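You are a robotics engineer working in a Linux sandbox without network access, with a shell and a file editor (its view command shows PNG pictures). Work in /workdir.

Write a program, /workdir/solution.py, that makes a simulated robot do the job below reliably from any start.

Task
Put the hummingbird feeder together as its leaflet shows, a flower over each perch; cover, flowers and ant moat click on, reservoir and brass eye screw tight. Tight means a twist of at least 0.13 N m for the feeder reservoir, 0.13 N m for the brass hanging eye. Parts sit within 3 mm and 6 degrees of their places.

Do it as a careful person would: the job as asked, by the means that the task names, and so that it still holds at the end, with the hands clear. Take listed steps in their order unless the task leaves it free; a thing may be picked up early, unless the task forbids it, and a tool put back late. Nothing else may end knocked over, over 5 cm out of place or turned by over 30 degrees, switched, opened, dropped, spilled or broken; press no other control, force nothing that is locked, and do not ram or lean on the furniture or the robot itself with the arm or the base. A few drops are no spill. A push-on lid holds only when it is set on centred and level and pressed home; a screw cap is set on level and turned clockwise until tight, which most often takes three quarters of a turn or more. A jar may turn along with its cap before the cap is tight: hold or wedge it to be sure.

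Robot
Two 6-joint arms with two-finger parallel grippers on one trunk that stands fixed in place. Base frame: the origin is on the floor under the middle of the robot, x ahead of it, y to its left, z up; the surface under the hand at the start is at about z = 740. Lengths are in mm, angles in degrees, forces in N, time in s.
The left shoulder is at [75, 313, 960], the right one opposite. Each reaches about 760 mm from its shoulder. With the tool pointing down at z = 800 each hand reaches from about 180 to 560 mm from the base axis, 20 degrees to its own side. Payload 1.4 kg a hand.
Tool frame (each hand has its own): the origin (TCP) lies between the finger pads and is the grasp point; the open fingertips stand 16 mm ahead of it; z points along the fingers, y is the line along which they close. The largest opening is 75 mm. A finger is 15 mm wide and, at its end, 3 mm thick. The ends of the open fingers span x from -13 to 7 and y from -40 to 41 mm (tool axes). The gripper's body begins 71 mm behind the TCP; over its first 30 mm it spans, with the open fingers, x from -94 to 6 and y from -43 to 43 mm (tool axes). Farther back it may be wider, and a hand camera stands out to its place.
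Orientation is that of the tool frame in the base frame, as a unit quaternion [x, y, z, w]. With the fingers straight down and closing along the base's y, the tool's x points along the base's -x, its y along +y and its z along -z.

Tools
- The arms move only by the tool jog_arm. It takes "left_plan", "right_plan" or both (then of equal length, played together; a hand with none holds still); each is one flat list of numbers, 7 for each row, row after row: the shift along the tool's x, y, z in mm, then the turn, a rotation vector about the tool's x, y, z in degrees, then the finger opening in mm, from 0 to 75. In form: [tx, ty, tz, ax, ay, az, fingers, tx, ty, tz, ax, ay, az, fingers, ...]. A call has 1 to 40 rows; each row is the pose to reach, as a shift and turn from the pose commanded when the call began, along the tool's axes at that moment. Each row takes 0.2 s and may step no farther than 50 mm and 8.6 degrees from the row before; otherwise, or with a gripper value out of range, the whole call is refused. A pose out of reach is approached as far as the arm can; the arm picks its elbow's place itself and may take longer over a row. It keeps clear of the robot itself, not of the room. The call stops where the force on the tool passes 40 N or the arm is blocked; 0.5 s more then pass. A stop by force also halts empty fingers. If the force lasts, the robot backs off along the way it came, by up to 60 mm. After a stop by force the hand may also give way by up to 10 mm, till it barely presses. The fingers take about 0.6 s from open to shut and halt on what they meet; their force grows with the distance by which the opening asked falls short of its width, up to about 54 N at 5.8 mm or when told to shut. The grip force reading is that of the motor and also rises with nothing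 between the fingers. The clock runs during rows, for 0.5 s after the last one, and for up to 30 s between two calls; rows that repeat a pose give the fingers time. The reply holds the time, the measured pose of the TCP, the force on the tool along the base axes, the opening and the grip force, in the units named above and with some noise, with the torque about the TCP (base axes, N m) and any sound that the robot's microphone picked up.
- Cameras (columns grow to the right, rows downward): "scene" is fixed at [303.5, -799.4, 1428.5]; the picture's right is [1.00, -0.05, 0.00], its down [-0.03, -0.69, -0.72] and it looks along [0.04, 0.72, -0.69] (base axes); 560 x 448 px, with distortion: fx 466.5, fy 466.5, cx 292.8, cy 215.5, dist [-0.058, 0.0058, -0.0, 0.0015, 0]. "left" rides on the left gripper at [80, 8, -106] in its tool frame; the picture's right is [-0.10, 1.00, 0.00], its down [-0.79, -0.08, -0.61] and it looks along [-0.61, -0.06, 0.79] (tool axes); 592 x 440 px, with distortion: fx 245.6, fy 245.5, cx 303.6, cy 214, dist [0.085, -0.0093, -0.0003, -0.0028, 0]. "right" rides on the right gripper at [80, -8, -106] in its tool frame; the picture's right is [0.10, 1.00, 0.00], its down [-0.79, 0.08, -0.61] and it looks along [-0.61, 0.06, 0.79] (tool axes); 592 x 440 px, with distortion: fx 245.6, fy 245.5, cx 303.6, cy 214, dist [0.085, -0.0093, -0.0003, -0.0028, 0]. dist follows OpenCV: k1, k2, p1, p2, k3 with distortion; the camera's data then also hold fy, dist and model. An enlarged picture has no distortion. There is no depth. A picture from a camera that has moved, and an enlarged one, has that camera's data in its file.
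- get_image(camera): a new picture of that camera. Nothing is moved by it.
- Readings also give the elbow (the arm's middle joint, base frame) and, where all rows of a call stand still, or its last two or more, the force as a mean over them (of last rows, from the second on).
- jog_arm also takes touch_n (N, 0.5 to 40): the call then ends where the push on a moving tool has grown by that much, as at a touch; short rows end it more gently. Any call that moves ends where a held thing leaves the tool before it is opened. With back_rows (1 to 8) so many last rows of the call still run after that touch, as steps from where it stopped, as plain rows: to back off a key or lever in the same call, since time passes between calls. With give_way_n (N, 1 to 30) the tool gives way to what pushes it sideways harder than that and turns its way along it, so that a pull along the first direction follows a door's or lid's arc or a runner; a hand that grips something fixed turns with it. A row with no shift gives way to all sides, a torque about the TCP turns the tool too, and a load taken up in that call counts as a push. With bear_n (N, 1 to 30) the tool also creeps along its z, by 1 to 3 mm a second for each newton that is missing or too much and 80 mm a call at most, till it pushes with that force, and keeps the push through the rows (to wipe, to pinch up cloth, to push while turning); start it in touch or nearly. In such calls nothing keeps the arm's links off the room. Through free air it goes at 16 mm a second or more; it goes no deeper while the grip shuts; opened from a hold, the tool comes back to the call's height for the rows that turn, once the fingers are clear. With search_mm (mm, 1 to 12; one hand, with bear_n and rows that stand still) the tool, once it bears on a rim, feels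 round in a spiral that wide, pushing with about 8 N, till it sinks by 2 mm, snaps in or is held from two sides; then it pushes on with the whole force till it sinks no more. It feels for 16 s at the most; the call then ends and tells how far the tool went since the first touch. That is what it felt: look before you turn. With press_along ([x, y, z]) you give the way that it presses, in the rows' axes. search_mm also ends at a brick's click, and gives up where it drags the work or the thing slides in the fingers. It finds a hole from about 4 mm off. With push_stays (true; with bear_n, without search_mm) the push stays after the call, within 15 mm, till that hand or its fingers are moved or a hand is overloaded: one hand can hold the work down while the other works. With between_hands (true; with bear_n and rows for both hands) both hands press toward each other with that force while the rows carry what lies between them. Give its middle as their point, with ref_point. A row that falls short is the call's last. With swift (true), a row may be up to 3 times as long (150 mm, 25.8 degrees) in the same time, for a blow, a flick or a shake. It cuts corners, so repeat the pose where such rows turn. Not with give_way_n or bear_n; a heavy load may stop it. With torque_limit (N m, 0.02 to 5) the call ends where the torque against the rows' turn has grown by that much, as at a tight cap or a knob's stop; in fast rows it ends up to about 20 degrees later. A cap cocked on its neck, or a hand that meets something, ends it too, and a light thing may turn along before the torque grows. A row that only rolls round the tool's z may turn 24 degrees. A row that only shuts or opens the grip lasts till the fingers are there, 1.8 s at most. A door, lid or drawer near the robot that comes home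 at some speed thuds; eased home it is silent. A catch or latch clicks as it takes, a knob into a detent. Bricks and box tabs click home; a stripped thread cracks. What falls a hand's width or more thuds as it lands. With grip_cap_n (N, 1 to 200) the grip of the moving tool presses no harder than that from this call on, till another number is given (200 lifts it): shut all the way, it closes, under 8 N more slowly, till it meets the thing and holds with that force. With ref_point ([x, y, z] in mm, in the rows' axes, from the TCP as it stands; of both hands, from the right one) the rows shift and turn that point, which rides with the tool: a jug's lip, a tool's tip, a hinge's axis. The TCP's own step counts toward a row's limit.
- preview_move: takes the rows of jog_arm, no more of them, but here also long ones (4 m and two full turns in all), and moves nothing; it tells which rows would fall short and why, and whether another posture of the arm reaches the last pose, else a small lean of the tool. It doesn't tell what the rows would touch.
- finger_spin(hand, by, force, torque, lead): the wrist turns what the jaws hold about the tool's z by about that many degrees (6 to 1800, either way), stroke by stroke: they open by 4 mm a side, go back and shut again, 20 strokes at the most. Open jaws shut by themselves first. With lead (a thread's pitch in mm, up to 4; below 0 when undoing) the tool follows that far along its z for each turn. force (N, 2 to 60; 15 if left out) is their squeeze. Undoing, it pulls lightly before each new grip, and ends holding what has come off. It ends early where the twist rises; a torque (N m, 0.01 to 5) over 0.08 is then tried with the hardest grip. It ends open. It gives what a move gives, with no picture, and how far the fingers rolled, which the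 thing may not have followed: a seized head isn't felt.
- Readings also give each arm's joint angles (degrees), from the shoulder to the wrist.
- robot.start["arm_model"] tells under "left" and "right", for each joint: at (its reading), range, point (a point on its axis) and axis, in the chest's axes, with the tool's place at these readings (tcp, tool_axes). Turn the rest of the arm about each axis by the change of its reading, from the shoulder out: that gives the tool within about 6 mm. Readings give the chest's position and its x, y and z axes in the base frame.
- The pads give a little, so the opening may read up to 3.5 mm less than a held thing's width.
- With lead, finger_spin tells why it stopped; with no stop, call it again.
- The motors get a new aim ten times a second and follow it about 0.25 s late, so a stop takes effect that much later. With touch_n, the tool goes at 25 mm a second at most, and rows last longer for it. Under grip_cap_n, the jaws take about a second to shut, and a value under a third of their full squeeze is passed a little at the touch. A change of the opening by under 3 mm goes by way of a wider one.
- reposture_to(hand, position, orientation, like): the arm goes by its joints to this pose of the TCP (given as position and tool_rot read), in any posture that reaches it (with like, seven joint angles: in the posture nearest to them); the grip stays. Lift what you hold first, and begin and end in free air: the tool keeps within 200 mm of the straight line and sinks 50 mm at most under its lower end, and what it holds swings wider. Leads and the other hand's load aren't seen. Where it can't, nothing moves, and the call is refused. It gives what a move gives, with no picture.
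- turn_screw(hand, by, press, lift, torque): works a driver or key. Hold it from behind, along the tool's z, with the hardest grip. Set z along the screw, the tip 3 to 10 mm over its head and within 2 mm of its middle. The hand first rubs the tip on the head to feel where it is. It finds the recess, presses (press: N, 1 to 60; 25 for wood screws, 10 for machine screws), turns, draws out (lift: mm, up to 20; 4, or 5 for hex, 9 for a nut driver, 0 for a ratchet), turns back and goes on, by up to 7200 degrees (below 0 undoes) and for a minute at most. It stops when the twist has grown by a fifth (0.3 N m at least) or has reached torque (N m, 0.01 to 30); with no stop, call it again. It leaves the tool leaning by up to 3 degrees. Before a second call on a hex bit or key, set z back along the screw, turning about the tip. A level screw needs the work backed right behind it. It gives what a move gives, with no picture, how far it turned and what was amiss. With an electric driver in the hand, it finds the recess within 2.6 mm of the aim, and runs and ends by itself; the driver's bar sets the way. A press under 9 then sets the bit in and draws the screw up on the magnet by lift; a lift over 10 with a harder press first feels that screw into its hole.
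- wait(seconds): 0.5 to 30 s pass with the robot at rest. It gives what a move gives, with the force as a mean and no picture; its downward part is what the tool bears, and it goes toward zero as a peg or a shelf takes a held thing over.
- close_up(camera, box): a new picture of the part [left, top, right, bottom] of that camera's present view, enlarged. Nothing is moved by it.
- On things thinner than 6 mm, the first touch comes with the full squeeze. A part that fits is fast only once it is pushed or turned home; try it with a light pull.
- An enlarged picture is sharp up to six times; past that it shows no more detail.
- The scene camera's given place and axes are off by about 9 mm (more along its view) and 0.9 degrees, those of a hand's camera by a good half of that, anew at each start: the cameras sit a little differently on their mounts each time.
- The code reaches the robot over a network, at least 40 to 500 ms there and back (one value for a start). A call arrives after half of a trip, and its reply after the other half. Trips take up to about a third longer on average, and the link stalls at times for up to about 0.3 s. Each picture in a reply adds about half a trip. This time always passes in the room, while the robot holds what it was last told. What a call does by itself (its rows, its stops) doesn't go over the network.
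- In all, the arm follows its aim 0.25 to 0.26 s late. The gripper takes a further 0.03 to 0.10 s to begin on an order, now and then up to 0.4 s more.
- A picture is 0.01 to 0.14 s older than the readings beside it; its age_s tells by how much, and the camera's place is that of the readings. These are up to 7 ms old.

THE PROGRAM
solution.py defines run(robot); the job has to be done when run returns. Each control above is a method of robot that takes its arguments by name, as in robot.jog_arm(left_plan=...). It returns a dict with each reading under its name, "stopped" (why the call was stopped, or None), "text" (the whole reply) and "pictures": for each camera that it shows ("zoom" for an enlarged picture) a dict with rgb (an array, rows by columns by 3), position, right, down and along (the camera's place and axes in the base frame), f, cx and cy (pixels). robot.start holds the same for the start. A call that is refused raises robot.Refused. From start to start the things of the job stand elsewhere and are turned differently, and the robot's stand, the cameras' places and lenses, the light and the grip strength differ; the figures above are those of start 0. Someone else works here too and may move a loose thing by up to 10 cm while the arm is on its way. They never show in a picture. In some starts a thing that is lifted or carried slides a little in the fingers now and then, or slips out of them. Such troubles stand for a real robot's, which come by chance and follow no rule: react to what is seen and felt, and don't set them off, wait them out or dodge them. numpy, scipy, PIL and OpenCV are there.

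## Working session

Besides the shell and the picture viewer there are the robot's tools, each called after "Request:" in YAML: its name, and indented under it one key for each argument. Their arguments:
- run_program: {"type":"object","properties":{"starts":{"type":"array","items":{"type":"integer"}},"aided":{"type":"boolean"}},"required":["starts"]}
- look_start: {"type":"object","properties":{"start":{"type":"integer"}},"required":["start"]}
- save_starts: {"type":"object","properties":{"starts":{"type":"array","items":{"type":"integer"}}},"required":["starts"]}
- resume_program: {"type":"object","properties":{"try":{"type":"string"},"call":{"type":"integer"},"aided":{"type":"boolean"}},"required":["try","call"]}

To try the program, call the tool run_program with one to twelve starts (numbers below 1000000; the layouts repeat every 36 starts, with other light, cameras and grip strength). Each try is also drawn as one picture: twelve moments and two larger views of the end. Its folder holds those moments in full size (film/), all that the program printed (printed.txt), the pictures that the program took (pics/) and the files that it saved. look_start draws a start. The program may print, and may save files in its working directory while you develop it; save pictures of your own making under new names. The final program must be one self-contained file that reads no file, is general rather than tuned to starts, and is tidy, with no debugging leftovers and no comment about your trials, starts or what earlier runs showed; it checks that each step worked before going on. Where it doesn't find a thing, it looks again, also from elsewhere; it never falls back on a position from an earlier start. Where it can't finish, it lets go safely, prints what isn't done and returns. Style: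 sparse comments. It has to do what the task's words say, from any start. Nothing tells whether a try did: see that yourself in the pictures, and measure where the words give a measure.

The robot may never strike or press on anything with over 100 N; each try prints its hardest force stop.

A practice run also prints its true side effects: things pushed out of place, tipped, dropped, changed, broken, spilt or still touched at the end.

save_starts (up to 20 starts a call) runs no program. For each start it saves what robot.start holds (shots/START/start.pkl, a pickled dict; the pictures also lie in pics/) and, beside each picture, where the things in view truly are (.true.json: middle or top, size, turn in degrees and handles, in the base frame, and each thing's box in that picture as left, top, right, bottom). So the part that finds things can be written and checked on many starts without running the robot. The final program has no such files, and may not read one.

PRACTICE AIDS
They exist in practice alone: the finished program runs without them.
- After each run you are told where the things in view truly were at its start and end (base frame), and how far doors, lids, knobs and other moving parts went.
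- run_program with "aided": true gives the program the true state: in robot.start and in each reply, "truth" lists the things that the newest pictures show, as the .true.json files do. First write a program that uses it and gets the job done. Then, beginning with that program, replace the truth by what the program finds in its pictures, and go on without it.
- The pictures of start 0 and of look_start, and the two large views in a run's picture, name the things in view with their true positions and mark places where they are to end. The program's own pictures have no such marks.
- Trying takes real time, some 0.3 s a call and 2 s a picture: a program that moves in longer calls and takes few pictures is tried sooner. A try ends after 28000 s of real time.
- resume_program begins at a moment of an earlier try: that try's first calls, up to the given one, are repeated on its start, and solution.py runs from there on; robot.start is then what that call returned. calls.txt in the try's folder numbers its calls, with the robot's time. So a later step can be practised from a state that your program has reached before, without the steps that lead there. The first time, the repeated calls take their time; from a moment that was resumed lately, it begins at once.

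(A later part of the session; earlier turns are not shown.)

```bash
cd /workdir; cat src/i_plan.py
```

```text
# ---------------------------------------------------------------- room and reach

# The balls (x, y, z, radius) of the hand that come nearest to the robot's trunk.
CORNERS = np.array([(89, 0, -119, 31)] + [(x, y, -78, 23) for x in (-5, -89) for y in (-36, 36)])


@functools.lru_cache(None)
def hand_balls(width):
    """Balls (x, y, z, radius) that fill the hand, in the tool's frame."""
    balls = []
    for z in (15.5, 12, 6, 0, -7, -14, -23, -32, -42, -52):
        back = np.interp(-z, (-16, -13, 14, 38, 62), (-6.4, -9.5, -32, -58, -100))
        thick = np.interp(-z, (-16, 14, 38, 62), (1.7, 6.5, 17, 27))
        spare = np.interp(-z, (-6, 14, 52), (0.3, 1.5, 5))
        xs = np.linspace(back, 4.5 if z > 14 else 7, int((7 - back) / (6 + spare * 2)) + 2)
        balls += [(x, side * (width / 2 + y), z, spare) for x in xs for y in (2 * spare, thick) for side in (-1, 1)]
    reach = max(32, width / 2 + 16)
    balls += [(x, y, -78, 23) for x in range(-5, -95, -21) for y in np.linspace(-reach, reach, 5)]
    balls += [(-44, 0, z, 44) for z in range(-115, -200, -27)] + [(-105, 0, -180, 58)]
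    balls += [(x, 0, -122, 15) for x in range(0, 70, 16)] + [(89, 0, -119, 31)]
    return np.array(balls)


def carried(poses, points):
    """Points of one frame at each of its poses."""
    return points @ poses[..., :3, :3].swapaxes(-1, -2) + poses[..., None, :3, 3]


def clearance(points, radii, things):
    """How far balls keep from the table and from things; more than 30 mm is not told apart."""
    points, radii = points.reshape(-1, 3), np.broadcast_to(radii, points.shape[:-1]).ravel()
    least = min((points[:, 2] - radii).min() - TABLE, 30)
    low, high = (points - radii[:, None]).min(0), (points + radii[:, None]).max(0)
    for thing in things:
        at, extent = thing.T[:3, 3], EXTENTS[thing.kind] + 30
        if ((at > low - extent) & (at < high + extent)).all():
            near = norm(points - at, axis=1) < extent + radii
            least = (thing.distance(points[near]) - radii[near]).min(initial=least)
    return least


def room(poses, width, things):
    balls = hand_balls(round(width))
    return clearance(carried(np.array(poses), balls[:, :3]), balls[:, 3], things)


def tightness(spare, least=0.8):
    return 3 * np.exp(-spare / 2) + 8 * max(0.8 - spare, 0) if spare > least else np.inf


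def backed(T, by):
    return T @ pose(p=(0, 0, -by))


def strain(arm, T):
    """What it costs an arm to work at poses T; infinite where it can't."""
    cost = np.full(T.shape[:-2], np.inf)
    fair = (T[..., 2, 2] < -0.3) & (norm(T[..., :3, 3] - arm.shoulder, axis=-1) < 790)
    T = T[fair]
    (q, spare), lean = arm.angles(T), np.degrees(np.arccos(np.minimum(-T[:, 2, 2], 1)))
    near = (T[:, 0, 3] < 350) & (spare > 4)
    corners = carried(forward(arm.hand, q[near])[0], CORNERS[:, :3]) - UP * TABLE
    spare[near] *= (SOLIDS["robot"][0].distance(corners) > CORNERS[:, 3]).all(1)
    effort = (lean / 22) ** 2 + 2 * (lean / 48) ** 4 + np.clip(-arm.side * T[:, 1, 3] - 60, 0, None) / 40
    for failure in arm.failures:
        effort += 5 * np.exp(-np.sum(((T - failure) / (0.55, 0.55, 0.55, 30)) ** 2, (1, 2)))
    cost[fair] = np.where(spare > 4, effort + 3 * np.exp(np.minimum(4 - spare, 0) / 7), np.inf)
    return cost


def working_strain(arm, T, lift):
    """The strain at poses T and on the way down to them."""
    cost = strain(arm, T)
    fair = np.isfinite(cost)
    cost[fair] = np.maximum(cost[fair], np.maximum(strain(arm, raised(T[fair], lift)), strain(arm, backed(T[fair], lift))))
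    return cost


def easiest(options, width, things, need):
    """Of (cost, arm, poses) options, the cheapest arm and poses at which the hand has the room it needs."""
    for cost, arm, poses in sorted(options, key=lambda option: option[0]):
        if np.isfinite(cost) and room(poses, width, things) > need:
            return arm, poses
    raise Trouble("no hand can get there")


def viewpoint(arms, point, distance, things, turn=0.0):
    """An arm and a pose from which it sees a point above its fingers, turned about as wished round its line of sight."""
    options = []
    for arm, lean, yaw in itertools.product(arms, range(0, 61, 10), range(-90, 91, 30)):
        R = rot_z(heading(point - arm.shoulder)) @ rot_y(-lean) @ rot_z(yaw) @ DOWN
        T = pose(R, point) @ pose(p=-arm.eye[:3, 3] - distance * rot_y(-16)[:, 2])
        options.append((strain(arm, T[None])[0] + ((yaw - turn) / 35) ** 2, arm, [T]))
    arm, (T,) = easiest(options, 75, things, 25)
    return arm, T


def way_out(arm, T, width, things):
    """A pose in free air to which the hand has a straight way from T."""
    def worth(step):
        way = np.array([shifted(T, step * share) for share in (0.2, 0.4, 0.6, 0.8, 1)])
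        if arm.angles(way)[1].min() < 2.5:
            return -np.inf
        return 3 * min(room(way, width, things), here - 0.5, 3) + min(room(way[-1:], width, things), 12)

    here, steps = room([T], width, things), [-T[:3, 2] * 55, UP * 55, -T[:3, 2] * 35, UP * 35]
    steps += [UP * rise + unit(T[:3, 0] * (1, 1, 0)) * level for level, rise in ((45, 30), (-45, 30), (70, 8), (-70, 8))]
    return shifted(T, max(steps + [np.zeros(3)], key=worth))


def route(arm, goal, things):
    """Joint angles to pass on the way to a goal so that nothing is touched, the goal included."""
    balls = hand_balls(round(max(arm.opening, arm.width)))
    for thing in things:
        if thing.root is arm.load:
            shell = apply(inv(arm.T) @ thing.T, thing.shape.shell[::len(thing.shape.shell) // 50 + 1])
            balls = np.vstack([balls, np.pad(shell, ((0, 0), (0, 1)))])
    things = [thing for thing in things if thing.root is not arm.load]

    def least(q):
        T, _, places = forward(arm.hand, q + arm.errors[:6])
        shares = np.linspace(0, 1, 4)[:, None]
        forearm = apply(arm.stand, places[:, 2:3] * shares + places[:, 3:4] * (1 - shares))
        return min(clearance(carried(arm.stand @ T, balls[:, :3]), balls[:, 3], things), clearance(forearm, 52, things))

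    def margin(a, b):
        """The room on a leg, beyond what its ends allow for."""
        q = np.linspace(a, b, int(np.abs(b - a)[:4].max() / 2.5 + np.abs(b - a).max() / 10) + 3)
        return least(q[1:-1]) - min(22, ends - 3)

    def over(q, by):
        """Joint angles with the tool higher, and drawn in as far as that takes."""
        T = arm.tool(q)
        inward = unit((arm.shoulder - T[:3, 3]) * (1, 1, 0))
        for back in range(0, 200, 15):
            higher, spare = arm.angles(shifted(T, UP * by + inward * back))
            if spare > 4:
                return higher
        return q

    ends, best = least(np.array([arm.q, goal])), (-np.inf, [goal])
    for rises in ((0, 0), (0, 45), (45, 0), (45, 45), (100, 0), (0, 100), (100, 100), (160, 45), (45, 160), (170, 170)):
        stops = [over(q, by) for q, by in zip((arm.q, goal), rises) if by] + [goal]
        spare = min(margin(a, b) for a, b in zip([arm.q] + stops, stops))
        if spare > best[0]:
            best = spare, stops
        if spare > 0:
            break
    DEV.route(arm, best[0], ends, len(best[1]))  # dev
    return best[1]


# ---------------------------------------------------------------- grasps

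Grasp = collections.namedtuple("Grasp", "T lean width cost")
ROUGH = 2.5
Plan = collections.namedtuple("Plan", "cost arm grasp opening goal")
DETOUR = 9.0


@functools.lru_cache(None)
def grasps(kind):
    """All ways to hold a kind of part, as the tool's pose in the part's frame."""
    around, ends = range(0, 360, 15), (0, 180)
    # Per hold: where the pads meet the part, its width there, the depths in the fingers, and a cost.
    holds = {
        "base": [(pose(rot_z(a)) @ pose(rot_z(b), (0, 57.4, 21)) @ pose(p=(-6, 0, 0)), 3.2, (6,), 0)
                 for a in around for b in ends],
        "cover": [(pose(rot_z(a), (0, 0, 25)), 42, (7, 11), 0) for a in around],
        "perch": [(pose(rot_z(a), (x, 0, 7)), 14, (12, 15), x * x / 50) for a in ends for x in (1, 4.5, 7.5)]
                 + [(pose(rot_z(a + 90), (0, y, 10.5)), 14, (13, 16), ROUGH) for a in ends for y in (-3, 3)]
                 + [(pose(rot_y(-23) @ rot_z(a), (-0.5, 0, 9)), 17.3, (13,), 2 * ROUGH) for a in range(0, 360, 30) if a % 90]
                 + [(pose(rot_z(a + 90), (15.5, 0, 6)), 45, (10, 13), ROUGH) for a in ends],
        "flower": [(pose(rot_z(a), (0, 0, 20)), 27, (8, 11), 0) for a in around],
        "gasket": [(pose(rot_z(a), (0, 0, 4)), 29, (14, 15), 0) for a in around],
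        "reservoir": [(pose(rot_z(a), (0, 0, 95)), 56, (0,), 0) for a in around],
        "moat": [(pose(rot_z(a), (0, 0, 32)), 53, (2, 8), 0) for a in around],
        "eye": [(pose(rot_z(a), (0, 0, 26)), 28.3 if a % 180 else 4.7, (9, 5), 0) for a in range(0, 360, 90)],
    }[kind]
    steepest = {"base": 50, "cover": 50, "gasket": 50, "perch": 170}.get(kind, 120)
    found, alone = [], [Thing(kind, pose(p=(0, 0, 2 * TABLE)))]
    for (frame, width, depths, cost), lean in itertools.product(holds, range(-steepest, steepest + 1, 10)):
        for k, depth in enumerate(depths):
            T = frame @ pose(DOWN @ rot_y(lean)) @ pose(p=(-np.interp(lean, (-30, 0, 30), (1.5, -1, -3)), 0, -depth))
            if room([alone[0].T @ T], min(width + 10, 75), alone) > 0.8:
                found.append(Grasp(T, lean, width, cost + 0.7 * k))
    return found


def blindness(grasp):
    """What it costs that the camera sees a part's seat at a low angle."""
    return (max(angle_between(apply(grasp.T, (80, 0, -106)) - UP * grasp.T[2, 3] / 2, UP) - 48, 0) / 8) ** 2


def grasps_of(thing, things):
    """A base with its cover on is held by the cover's collar."""
    for other in things:
        if other.kind == "cover" and other.parent is thing:
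            return [grasp._replace(T=other.pose @ grasp.T) for grasp in grasps("cover")]
    return grasps(thing.kind)


def off_table(poses, options):
    """Whether the hand keeps off the table, for each grasp and each pose of the part."""
    lowest = np.zeros((len(options), len(poses)))
    for i, grasp in enumerate(options):
        balls = hand_balls(round(grasp.width + 9))
        lowest[i] = (poses[:, 2] @ grasp.T @ np.c_[balls[:, :3], np.ones(len(balls))].T - balls[:, 3]).min(1)
    return lowest > TABLE + 0.8


def holding_strain(arm, poses, options, lift, fair=True):
    """The strain for each grasp and each pose of the part."""
    i, j = np.nonzero(np.broadcast_to(fair, (len(options), len(poses))))
    cost = np.full((len(options), len(poses)), np.inf)
    cost[i, j] = working_strain(arm, poses[j] @ np.array([grasp.T for grasp in options])[i], lift)
    return cost


def take_room(thing, grasp, things):
    """The room that the hand has to take a part, and the opening for it."""
    way = [backed(thing.T @ grasp.T, by) for by in (0, 15, 35, 55)]
    best = (-np.inf, 0)
    for extra in (22, 14, 9):
        opening = min(grasp.width + extra, 75)
        best = max(best, (min(room(way, opening, things), extra / 3), opening))
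        if best[0] > 2.5:
            break
    return best


def place_room(goal, grasp, things):
    there = goal @ grasp.T
    return room([there, raised(there, 14), backed(there, 25)], min(grasp.width + 6, 75), things)


def choose(arms, thing, goals, things, extra=None, limit=np.inf):
    """The cheapest plan to take a part straight to a goal, or None. Goals that cost extra are places on the table."""
    options, ranked = grasps_of(thing, things), []
    weight = 1.5 if extra is None else 0.5
    if extra is None:
        options = [grasp for grasp in options if grasp.cost < ROUGH]
        extra = np.array([[blindness(grasp)] for grasp in options])
    others = [other for other in things if other.root is not thing]
    fair = off_table(thing.T[None], options)
    for arm in arms:
        take = holding_strain(arm, thing.T[None], options, 55, fair)[:, 0] + [grasp.cost for grasp in options]
        total = take[:, None] + weight * holding_strain(arm, goals, options, 25, take[:, None] < limit) + extra
        ranked += [(total[i, j], arm, i, j) for i in np.flatnonzero(take < limit) for j in np.argsort(total[i])[:6]]
    takes, best = functools.lru_cache(None)(lambda i: take_room(thing, options[i], things)), None
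    for cost, arm, i, j in sorted(ranked, key=lambda entry: entry[0])[:1500]:
        if cost >= limit:
            break
        spare, opening = takes(i)
        cost += tightness(spare, -3.5)
        if cost < limit:
            cost += tightness(place_room(goals[j], options[i], others))
        if cost < limit:
            best, limit = Plan(cost, arm, options[i], opening, goals[j]), cost
    return best


def best_goal(arm, goals, things, extra=0.0):
    """The goal to which an arm best takes its load as it is now held, or None."""
    grasp = Grasp(inv(arm.load.pose), 0, arm.width + 1, 0)
    others = [other for other in things if other.root is not arm.load]
    costs = holding_strain(arm, goals, [grasp], 25)[0] + extra
    ranked = [(costs[j] + 3 * np.exp(-spare / 2), j) for j in np.argsort(costs)[:40] if np.isfinite(costs[j])
              for spare in [place_room(goals[j], grasp, others)] if spare > -0.5]
    if not ranked: DEV.say("no goal", np.sort(costs)[:3], [round(place_room(goals[j], grasp, others), 1) for j in np.argsort(costs)[:3]])  # dev
    return goals[min(ranked)[1]] if ranked else None


def stopovers(thing, spots, every_rest=False):
    """Poses in which a part may be let go on the table, and for each the index of the one that it then falls into."""
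    rests = RESTS[thing.kind][:1] + [levelled(thing.T)[:3, :3].T @ thing.T[:3, :3]] * bool(thing.T[2, 2] < 0.85)
    if every_rest:
        rests += [rest for rest in RESTS[thing.kind][1:] if not np.isscalar(rest)]
    stable = len(rests)
    if thing.kind == "perch":
        rests += [rot_x(roll) @ rot_y(pitch) for roll in (-18, 0, 18) for pitch in (0, 23) if roll or not pitch]
    poses = [shifted(resting(thing.kind, rest, yaw), (x, y, 0)) for rest in rests for x, y in spots for yaw in range(0, 360, 30)]
    index, each = np.arange(len(poses)), max(12 * len(spots), 1)
    return np.array(poses).reshape(-1, 4, 4), np.where(index < stable * each, index, index % each)


def remaining_costs(arms, thing, stops, falls, goals, things):
    """What it would still cost to bring a part from each stop to a goal, by way of other stops if need be."""
    options, finishes, eases = grasps_of(thing, things), [], []
    others = [other for other in things if other.root is not thing]
    fair = off_table(stops, options)
    for arm in arms:
        costs = 1.5 * holding_strain(arm, goals, options, 25)
        finishes.append([row.min() + blindness(grasp) + tightness(place_room(goals[row.argmin()], grasp, others))
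                         if row.min() < 20 and grasp.cost < ROUGH else np.inf for row, grasp in zip(costs, options)])
        eases.append(holding_strain(arm, stops, options, 55, fair) + [[grasp.cost] for grasp in options])
    ease = np.vstack(eases)
    direct, value = ease + np.concatenate(finishes)[:, None], np.full(len(stops), np.inf)
    for k in np.unique(falls):
        there = Thing(thing.kind, stops[k])
        for i in np.argsort(direct[:, k])[:4]:
            if direct[i, k] + 0.3 < value[k]:
                spare = take_room(there, options[i % len(options)], others + [there])[0]
                value[k] = min(value[k], direct[i, k] + tightness(spare))
    value = value[falls]
    for _ in range(2):
        value = np.minimum(value, (ease + (0.5 * ease + value).min(1, keepdims=True, initial=np.inf) + DETOUR).min(0)[falls])
    return value + DETOUR


# ---------------------------------------------------------------- places on the table

def table_grid(table, xs, ys, margin):
    grid = np.array([(x, y, TABLE) for x in xs for y in ys], float)
    return grid[table.margin(grid) > margin]


def footroom(grid, thing):
    """How far points of the table are from a thing that stands on it."""
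    return np.min([thing.distance(grid + UP * z) for z in (4, 12, 22, 40)], 0)


def free_spots(table, thing, things, taboo=()):
    """Some places, spread over the table, where a part can lie with room around it."""
    radius = norm((thing.shape.shell - thing.shape.middle)[:, :2], axis=1).max()
    grid = table_grid(table, range(230, 561, 15), range(-500, 501, 15), radius + 30)
    gaps = [footroom(grid, other) for other in things if other.root is not thing and other.kind != "robot"]
    gaps += [norm(grid - at[:3, 3], axis=1) - 125 for at in taboo]
    spare, spots = np.min(gaps, 0) - radius, set()
    for anchor in ((350, 0), (330, 130), (330, -130), (460, 60), (460, -60), (350, 300), (350, -300), thing.middle[:2]):
        cost = norm(grid[:, :2] - anchor, axis=1) + 6 * np.clip(55 - spare, 0, None) + np.where(spare > 18, 0, np.inf)
        if np.isfinite(cost.min(initial=np.inf)):
            spots.add(tuple(grid[np.argmin(cost), :2]))
    return sorted(spots)


def remoteness(arm, points):
    """What it costs an arm that things lie at these points, up to what it costs to have them handed over."""
    return np.clip((norm(np.reshape(points, (-1, 3)) - arm.shoulder, axis=1) - 640) / 12, 0, DETOUR)


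def screwing_costs(arms, poses, parts):
    """What it costs to fit these parts and turn the threaded ones with the feeder at these poses."""
    costs = []
    for arm in arms:
        r = norm((poses[:, :3, 3] - arm.shoulder)[:, :2], axis=1)
        fetching = remoteness(arm, [part.middle for part in parts]).sum()
        costs.append(np.where((r > 250) & (r < 412) & (poses[:, 0, 3] > 285), ((r - 340) / 45) ** 2 + fetching, np.inf))
    return np.min(costs, 0)


def trimming_costs(arms, poses, parts, seats):
    """What it costs to fit these parts, the perches on these seats, with the base at these poses."""
    base, options = Thing("base", pose(p=(0, 0, TABLE))), {}
    feeder = [base, Thing("cover", base.T @ SEATS["cover"][1][0])]
    for grasp in itertools.compress(grasps("perch"), off_table(resting_poses("perch")[:1], grasps("perch"))):
        if grasp.cost < ROUGH and place_room(base.T @ SEATS["perch"][1][0], grasp, feeder) > 1.5:
            options[grasp.lean, grasp.T[1, 1] > 0] = grasp
    goals = (poses[:, None] @ np.reshape(seats, (-1, 4, 4))).reshape(-1, 4, 4)
    perches = [part.middle for part in parts if part.kind == "perch"]
    blind = np.array([[blindness(grasp)] for grasp in options.values()])
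    total = np.min([(1.5 * holding_strain(arm, goals, list(options.values()), 25) + blind).min(0).clip(0, 60)
                    + remoteness(arm, perches).sum() / max(len(perches), 1) for arm in arms], 0)
    total = total.reshape(len(poses), len(seats)).sum(1)
    for part in parts:
        if part.kind != "perch":
            total += np.min([2 * remoteness(arm, poses[:, :3, 3] - 60 * UP) + remoteness(arm, part.middle) for arm in arms], 0)
    return total


def work_places(table, base, things, yaws):
    """The base's own pose, then others on the table; for each, what its crowding costs and the parts in its way."""
    grid = table_grid(table, range(290, 541, 25), range(-400, 401, 25), 88)
    others = [thing for thing in things if thing.root is not base and thing.kind != "robot"]
    gaps = np.array([footroom(grid, thing) for thing in others])
    movable = np.array([thing.kind in SHAPES for thing in others])[:, None]
    blocking = gaps < np.where(movable, 112, 100)
    crowding = np.where(blocking, np.where(movable, DETOUR + 3, np.inf), 3 * np.exp(np.minimum(112 - gaps, 12) / 14))
    places = [(base.T, 0.0, [])]
    for k in np.flatnonzero(crowding.sum(0) < 3 * DETOUR):
        cost = DETOUR + crowding[:, k].sum() + norm(grid[k] - base.T[:3, 3]) / 200
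        places += [(pose(rot_z(yaw), grid[k]), cost, list(itertools.compress(others, blocking[:, k]))) for yaw in yaws]
    return places
```

```bash
cd /workdir; cat src/f_arm.py src/g_world.py
```

```text
# ---------------------------------------------------------------- the arms

# Per joint, in degrees: how far it trails its command, its least step, its play and its sag per N m.
FRICTION = np.array([0.35, 1.35, 0.95, 1.1, 1.0, 0.8])
LEAST_STEP = np.array([0.1, 0.2, 0.2, 0.06, 0.06, 0.15])
PLAY = np.array([0.16, 0.065, 0.01, 0.03, 0.13, 0.08])
SAG = np.array([0, 0.025, 0, 0.55, 0.5, 0])
STIFFNESS = np.radians([80, 80, 80, 10, 10, 10])
# Spread of what differs from start to start: joint offsets, camera mount, shoulder mount.
ERROR_SPREAD = np.array([0.5, 0.6, 0.6, 2.4, 1.0, 2.4, 0.5, 0.5, 0.7, 0.2, 0.2, 0.2, 10, 6, 3, 0.45, 0.4, 0.1])


class Trouble(Exception):
    """A step did not work out."""


class Refusal(Trouble):
    """The robot did not accept a call."""


class Stuck(Trouble):
    """There is no plan for a step."""


def read_pose(reply, hand):
    return pose(Rotation.from_quat(reply[hand + "_tool_rot"]).as_matrix(), reply[hand + "_position"])


def between(A, B, share):
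    return nudged(A, gap(A, B) * share)


class Arm:
    """One arm. q is what its motors read, aim what they were told, T where its tool truly is.

    Its failures are the poses at which something went wrong; plans avoid them.
    """

    def __init__(self, call, hand, start):
        self.call, self.hand = call, hand
        self.side = MIRROR[hand][1]
        self.shoulder = SHOULDER * MIRROR[hand][:3]
        self.errors, self.play = np.zeros(18), np.zeros(6)
        self.q = self.aim = np.array(start[hand + "_joint angles"])[JOINTS]
        self.lens = View(start["pictures"][hand])
        self.given_mount = self.mount = inv(read_pose(start, hand)) @ self.lens.T
        self.balance = np.ones(3)
        self.opening, self.load, self.held_width, self.lost = 75.0, None, 0.0, True
        self.failures = []
        self.read(start)

    def read(self, reply):
        q = np.array(reply[self.hand + "_joint angles"])[JOINTS]
        T, axes, places = forward(self.hand, q)
        weight = 1 / np.array([0.12, 0.12, 0.12, 0.05, 0.05, 0.05])
        slope = leverage(axes, places, T[:3, 3]) * weight[:, None]
        miss = gap(T, read_pose(reply, self.hand)) * weight
        self.moved_to(q + np.linalg.solve(slope.T @ slope + np.eye(6) / 0.04 ** 2, slope.T @ miss))
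        self.width = reply[self.hand + "_width"]
        self.force = np.array(reply[self.hand + "_wrist_force"])
        self.torque = np.array(reply[self.hand + "_ft_torque"])

    def moved_to(self, q):
        self.play = np.clip(self.play + q - self.q, -PLAY, PLAY)
        self.q = q

    @property
    def stand(self):
        return nudged(pose(p=self.shoulder), self.errors[12:]) @ pose(p=-self.shoulder)

    @property
    def bent(self):
        return self.q + SAG * gravity(self.hand, self.q) - self.play

    @property
    def T(self):
        return self.tool(self.bent)

    @property
    def eye(self):
        return nudged(self.mount, self.errors[6:12])

    def tool(self, bent):
        return self.stand @ forward(self.hand, bent + self.errors[:6])[0]

    def camera(self, bent):
        return self.tool(bent) @ self.eye

    def angles(self, T):
        """Motor angles for true poses, and their distance from the limits."""
        q, spare = inverse(self.hand, inv(self.stand) @ T)
        q = q - self.errors[:6] - SAG * gravity(self.hand, q)
        return q, np.minimum(spare + 2, np.minimum(q - LIMITS[:, 0], LIMITS[:, 1] - q).min(-1))

    def jump(self, q):
        """Goes by the joints through free air; this also makes the aim known again."""
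        aim = q + FRICTION * np.clip((q - self.q) / 2, -1, 1)
        T = forward(self.hand, aim)[0]
        try:
            reply = self.call("reposture_to", hand=self.hand, position=T[:3, 3].tolist(), like=np.insert(aim, 2, 0).tolist(),
                              orientation=Rotation.from_matrix(T[:3, :3]).as_quat().tolist())
            self.aim, self.lost = aim, bool(reply["stopped"])
        except Refusal:
            DEV.say("refused", self.q, q)  # dev
            self.lost = False
            self.steer([aim, aim])
        if np.abs(self.q - q).max() > 12:
            self.failures.append(self.tool(q))
            raise Trouble("the %s arm did not get there" % self.hand)

    def steer(self, aims, opening=None, **options):
        """Sends the motors through these aims, one row each or more."""
        self.opening = self.opening if opening is None else float(np.clip(opening, 0, 75))
        if self.lost:
            self.jump(self.q)
        rows = [self.aim]
        for aim in aims:
            way = forward(self.hand, np.linspace(rows[-1], aim, 7))[0]
            steps = norm(np.reshape([gap(a, b) for a, b in zip(way, way[1:])], (-1, 2, 3)), axis=2)
            rows += list(np.linspace(rows[-1], aim, int(6 * (steps / (44, 8.2)).max()) + 2)[1:])
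        rows = rows[1:]
        while rows:
            batch, rows = rows[:20], rows[20:]
            steps = inv(forward(self.hand, self.aim)[0]) @ forward(self.hand, np.array(batch))[0]
            plan = [float(x) for D in steps for x in (*D[:3, 3], *rotvec(D[:3, :3]), self.opening)]
            reply = self.call("jog_arm", **{self.hand + "_plan": plan}, **options)
            self.aim = batch[-1]
            DEV.note("steer", hand=self.hand, n=DEV.n, aim=self.aim, q=self.q, rows=len(batch))  # dev
            if "torque grew" in (reply["stopped"] or ""):
                self.aim = self.q
                break
            if reply["stopped"] or "out of reach" in reply["text"]:
                self.failures.append(self.tool(self.aim))
                self.aim, self.lost = self.q, True
                raise Trouble(reply["stopped"] or "the %s arm fell short" % self.hand)
        return reply

    def follow(self, poses, opening=None, rest=0, force=0.0, tip=(0, 0, 0), **options):
        """Follows true poses, leading each joint by its friction, and by what it takes to bear down with a force."""
        path, spare = self.angles(np.array(poses))
        if spare.min() < 1.5:
            raise Trouble("out of the %s arm's reach" % self.hand)
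        lead, aims = self.aim - self.q - self.bearing(self.q, force, tip), []
        for step, q in zip(np.diff(np.vstack([self.q - self.play, path]), axis=0), path):
            lead = np.clip(lead + 12 * step, -FRICTION - PLAY, FRICTION + PLAY)
            aims.append(q + lead + self.bearing(q, force, tip))
        return self.steer(aims + aims[-1:] * rest, opening, **options)

    def bearing(self, q, force, tip):
        """How far the joints must be led for a point of the tool to bear down with a force."""
        T, axes, places = forward(self.hand, q + self.errors[:6])
        return -force * np.cross(axes, apply(T, tip) - places)[:, 2] / 1000 / STIFFNESS

    def glide(self, T, pace=25.0, **options):
        """Goes straight to a true pose, pace mm a row."""
        now = self.T
        way = gap(now, T)
        n = int(max(norm(way[:3]) / pace, norm(way[3:]) / min(pace, 7.0))) + 1
        return self.follow([between(now, T, (k + 1) / n) for k in range(n)], **options)

    def slopes(self, point):
        _, axes, places = forward(self.hand, self.bent + self.errors[:6])
        return leverage(axes, places, apply(inv(self.stand), point))

    def settle(self, T, near=1.0, tip=(0, 0, 0), tries=5, rise=0.5):
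        """Works a point of the tool to within near of its goal; small errors are left to the wrist.

        With no weight on rise, it is only put on the arc along which the shoulder alone takes it there.
        """
        weight, before = np.array([1, 1, rise, 0.6, 0.6, 0.6]), self.q + 1
        for attempt in range(tries + 1):
            now = self.T @ pose(p=tip)
            miss, slope = gap(now, T @ pose(p=tip)), self.slopes(now[:3, 3])
            if not rise:
                arc = slope[:, 1] / slope[2, 1]
                miss, slope = miss - arc * miss[2], slope - np.outer(arc, slope[2])
            DEV.settle(self, attempt, miss)  # dev
            miss, slope = miss * weight, slope * weight[:, None]
            if (norm(miss[:3]) < near and norm(miss[3:]) < near + 0.7) or attempt == tries:
                return norm(miss[:3])
            choices = []
            for free in itertools.product((0, 1), *[(0, 1)[:1 + (rise > 0)]] * 2, (0, 1), (0, 1), (0, 1)):
                step = np.linalg.solve((slope * free).T @ (slope * free) + 0.02 * np.eye(6), (slope * free).T @ miss)
                doubt = norm(slope * LEAST_STEP * free) ** 2
                choices.append((norm(miss - slope @ step) ** 2 + doubt, np.round(step, 6)))
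            step = min(choices, key=lambda choice: choice[0])[1]
            sense, lag = np.sign(step), self.aim - self.q
            step = step + sense * PLAY - self.play * np.abs(sense)
            stuck = np.abs(self.q - before) < 0.3
            lead = sense * np.clip(lag * sense, FRICTION + 0.7 * LEAST_STEP, np.where(stuck, 2.5, 1.25) * FRICTION)
            before = self.q
            aim = self.q + np.where(sense == 0, 0.5 * lag, lead + step)
            self.steer([aim, aim])

    def dip(self, by, point):
        """Lowers a point of the tool, or lifts it, by the shoulder alone."""
        step, lag = -by / self.slopes(point)[2, 1], self.aim - self.q
        aim = self.q + 0.4 * np.clip(lag, -FRICTION, FRICTION)
        aim[1] = self.q[1] + np.sign(step) * np.clip(np.sign(step) * lag[1], FRICTION[1] + 0.2, 2.4)
        return self.steer([aim + np.eye(6)[1] * step * share for share in (0, 0.33, 0.67, 1)])

    def push(self, force, tip, rows=4):
        """Bears straight down on what a point of the tool touches."""
        lead = self.bearing(self.q, force, tip)
        lead[:3] += np.clip(self.bearing(self.q, 4, tip), -FRICTION, FRICTION)[:3] * (force > 0)
        return self.steer(list(np.linspace(self.aim, self.q + lead, rows + 1)[1:]) + [self.q + lead])

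    def grip(self, opening):
        self.rest(1, opening)

    def rest(self, rows, opening=None):
        self.steer([self.q if self.lost else self.aim] * rows, opening)

    def picture(self, box=None):
        """A picture of the hand's camera, or of a box in it, with the hand noted as hiding things."""
        if box is None:
            view = View(self.call("get_image", camera=self.hand)["pictures"][self.hand], self.balance)
        else:
            view = View(self.call("close_up", camera=self.hand, box=box)["pictures"]["zoom"], self.balance)
        self.moved_to(inverse(self.hand, view.T @ inv(self.given_mount))[0])
        view.T = self.T @ self.eye
        view.hand = [(fingers(max(self.width, 0)), inv(self.eye)), (PALM, inv(self.eye))]
        view.unhide()
        view.arm, view.bent = self, self.bent
        DEV.view(view)  # dev
        return view

    def close_up(self, points, spare=6.0):
        """An enlarged picture that takes in these points and spare mm around them."""
        self.lens.T = self.T @ self.eye
        pixels = self.lens.project(points)
        spare = spare * self.lens.f / norm(np.mean(points, 0) - self.lens.T[:3, 3])
        low = np.clip(pixels.min(0) - spare, 0, self.lens.size)
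        high = np.clip(pixels.max(0) + spare, 0, self.lens.size)
        size = np.minimum(max((high - low).max(), 130), self.lens.size)
        low = np.clip((low + high - size) / 2, 0, self.lens.size - size)
        return self.picture([int(x) for x in (*low, *(low + size))])


# ---------------------------------------------------------------- what is where

class Thing:
    """A part or an obstacle. Once fitted, it has a parent and a place on it."""

    def __init__(self, kind, T):
        self.kind, self.pose, self.shape = kind, T, SHAPES.get(kind)
        self.parent = self.hand = self.stay = None
        self.examined = self.firm = False
        self.source, self.looks, self.turned = T, 0, 0.0

    @property
    def T(self):
        carrier = self.hand or self.parent
        return self.pose if carrier is None else carrier.T @ self.pose

    @property
    def root(self):
        return self.parent.root if self.parent else self

    def rides_on(self, other):
        return self is other or self.parent is not None and self.parent.rides_on(other)

    @property
    def middle(self):
        return apply(self.T, self.shape.middle)

    @property
    def foot(self):
        return apply(self.T, (0, 0, self.shape.shell[:, 2].min()))

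    def put(self, T, parent=None, hand=None):
        carrier = hand or parent
        self.parent, self.hand = parent, hand
        self.pose = T if carrier is None else inv(carrier.T) @ T

    def distance(self, points):
        local = apply(inv(self.T), points)
        return np.min([solid.distance(local) for solid in SOLIDS[self.kind]], 0)


class Stay:
    """A part standing level at one place, with the sightings of it there. Only the base shows its turn well."""

    def __init__(self, kind, T):
        self.kind, self.T, self.sightings = kind, T, []

    def add(self, view, found):
        turn = heading(self.T[:, 0]) - heading(found.T[:, 0])
        T = found.T @ pose(rot_z(turn - wrap(turn, 90) * (self.kind == "base")))
        floor = np.diag([0.4, 0.4, 0.4, 0.2, 0.2, 0.2 if self.kind == "base" else 99]) ** 2
        info = np.linalg.inv(np.linalg.inv(found.info + 1e-6 * np.eye(6)) + floor)
        self.sightings.append((view.arm, view.bent, inv(view.T) @ T, info))


def calibrate(arms, stays, rounds=3):
    """Finds the arms' errors that make all sightings agree with each other and with the table."""
    size = 18 * len(arms)
    for _ in range(rounds):
        H = np.diag(np.tile(ERROR_SPREAD, len(arms)) ** -2.0)
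        g = -H @ np.concatenate([arm.errors for arm in arms])
        eliminated = []
        for stay in stays:
            own = np.diag([1e-6, 1e-6, 6, 100, 100, 1e-4])
            pull = own @ np.r_[0, 0, TABLE - stay.T[2, 3], gap(stay.T, levelled(stay.T))[3:]]
            cross = np.zeros((6, size))
            for arm, bent, seen, info in stay.sightings:
                tool, axes, places = forward(arm.hand, bent + arm.errors[:6])
                stand = arm.stand
                camera = stand @ tool @ arm.eye
                miss, at, R = gap(stay.T, camera @ seen), stay.T[:3, 3], tool[:3, :3]
                slope, k = np.zeros((6, size)), 18 * arms.index(arm)
                slope[:, k:k + 18] = np.hstack([leverage(axes, apply(stand, places), at), np.vstack([R, 0 * R]),
                                                leverage(R.T, camera[:3, 3], at), np.eye(6)[:, :3],
                                                leverage(np.eye(3), arm.shoulder, at)])
                W = info / np.sqrt(1 + miss @ info @ miss / 12)
                H += slope.T @ W @ slope
                g -= slope.T @ W @ miss
                own, pull, cross = own + W, pull + W @ miss, cross + W @ slope
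            free, tied = np.linalg.solve(own, pull), np.linalg.solve(own, cross)
            H -= cross.T @ tied
            g += cross.T @ free
            eliminated.append((free, tied))
        step = np.linalg.solve(H, g)
        for k, arm in enumerate(arms):
            arm.errors = arm.errors + step[18 * k:18 * k + 18]
        for stay, (free, tied) in zip(stays, eliminated):
            stay.T = nudged(stay.T, free + tied @ step)


def colour_balance(view):
    """Gains that give the table its usual colour."""
    grid = np.array(list(itertools.product(range(330, 620, 10), range(-450, 450, 10), [TABLE])), float)
    pixels = view.project(grid[apply(inv(view.T), grid)[:, 2] > 20])
    rgb = view.sample(pixels[view.inside(pixels)][None])[0]
    rgb = rgb[rgb[:, 1] >= np.percentile(rgb[:, 1], 60)]
    return TABLE_COLOUR / np.median(rgb / rgb[:, 1:2], 0)


def find_mount(arm):
    """Finds where the camera sits by the outline of the fingers at three openings."""
    views, shapes = [], []
    for opening in (40, 0, 75):
        arm.grip(opening)
        view = arm.picture([150, 130, 450, 355])
        view.T, view.screens = arm.given_mount, []
        views.append(view)
        shapes.append(fingers(max(arm.width, 0), 4))
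    best = max((fit(views, shapes, pose(p=(x, y, 0)), 8, (8, 8, 8, 0.3, 0.3, 0.3), 9)
                for x in (-5, 5) for y in (-5, 5)), key=lambda found: found.score)
    DEV.say("mount", arm.hand, gap(np.eye(4), best.T), round(best.score, 2))  # dev
    arm.mount = inv(best.T) @ arm.given_mount
    return best.score
```

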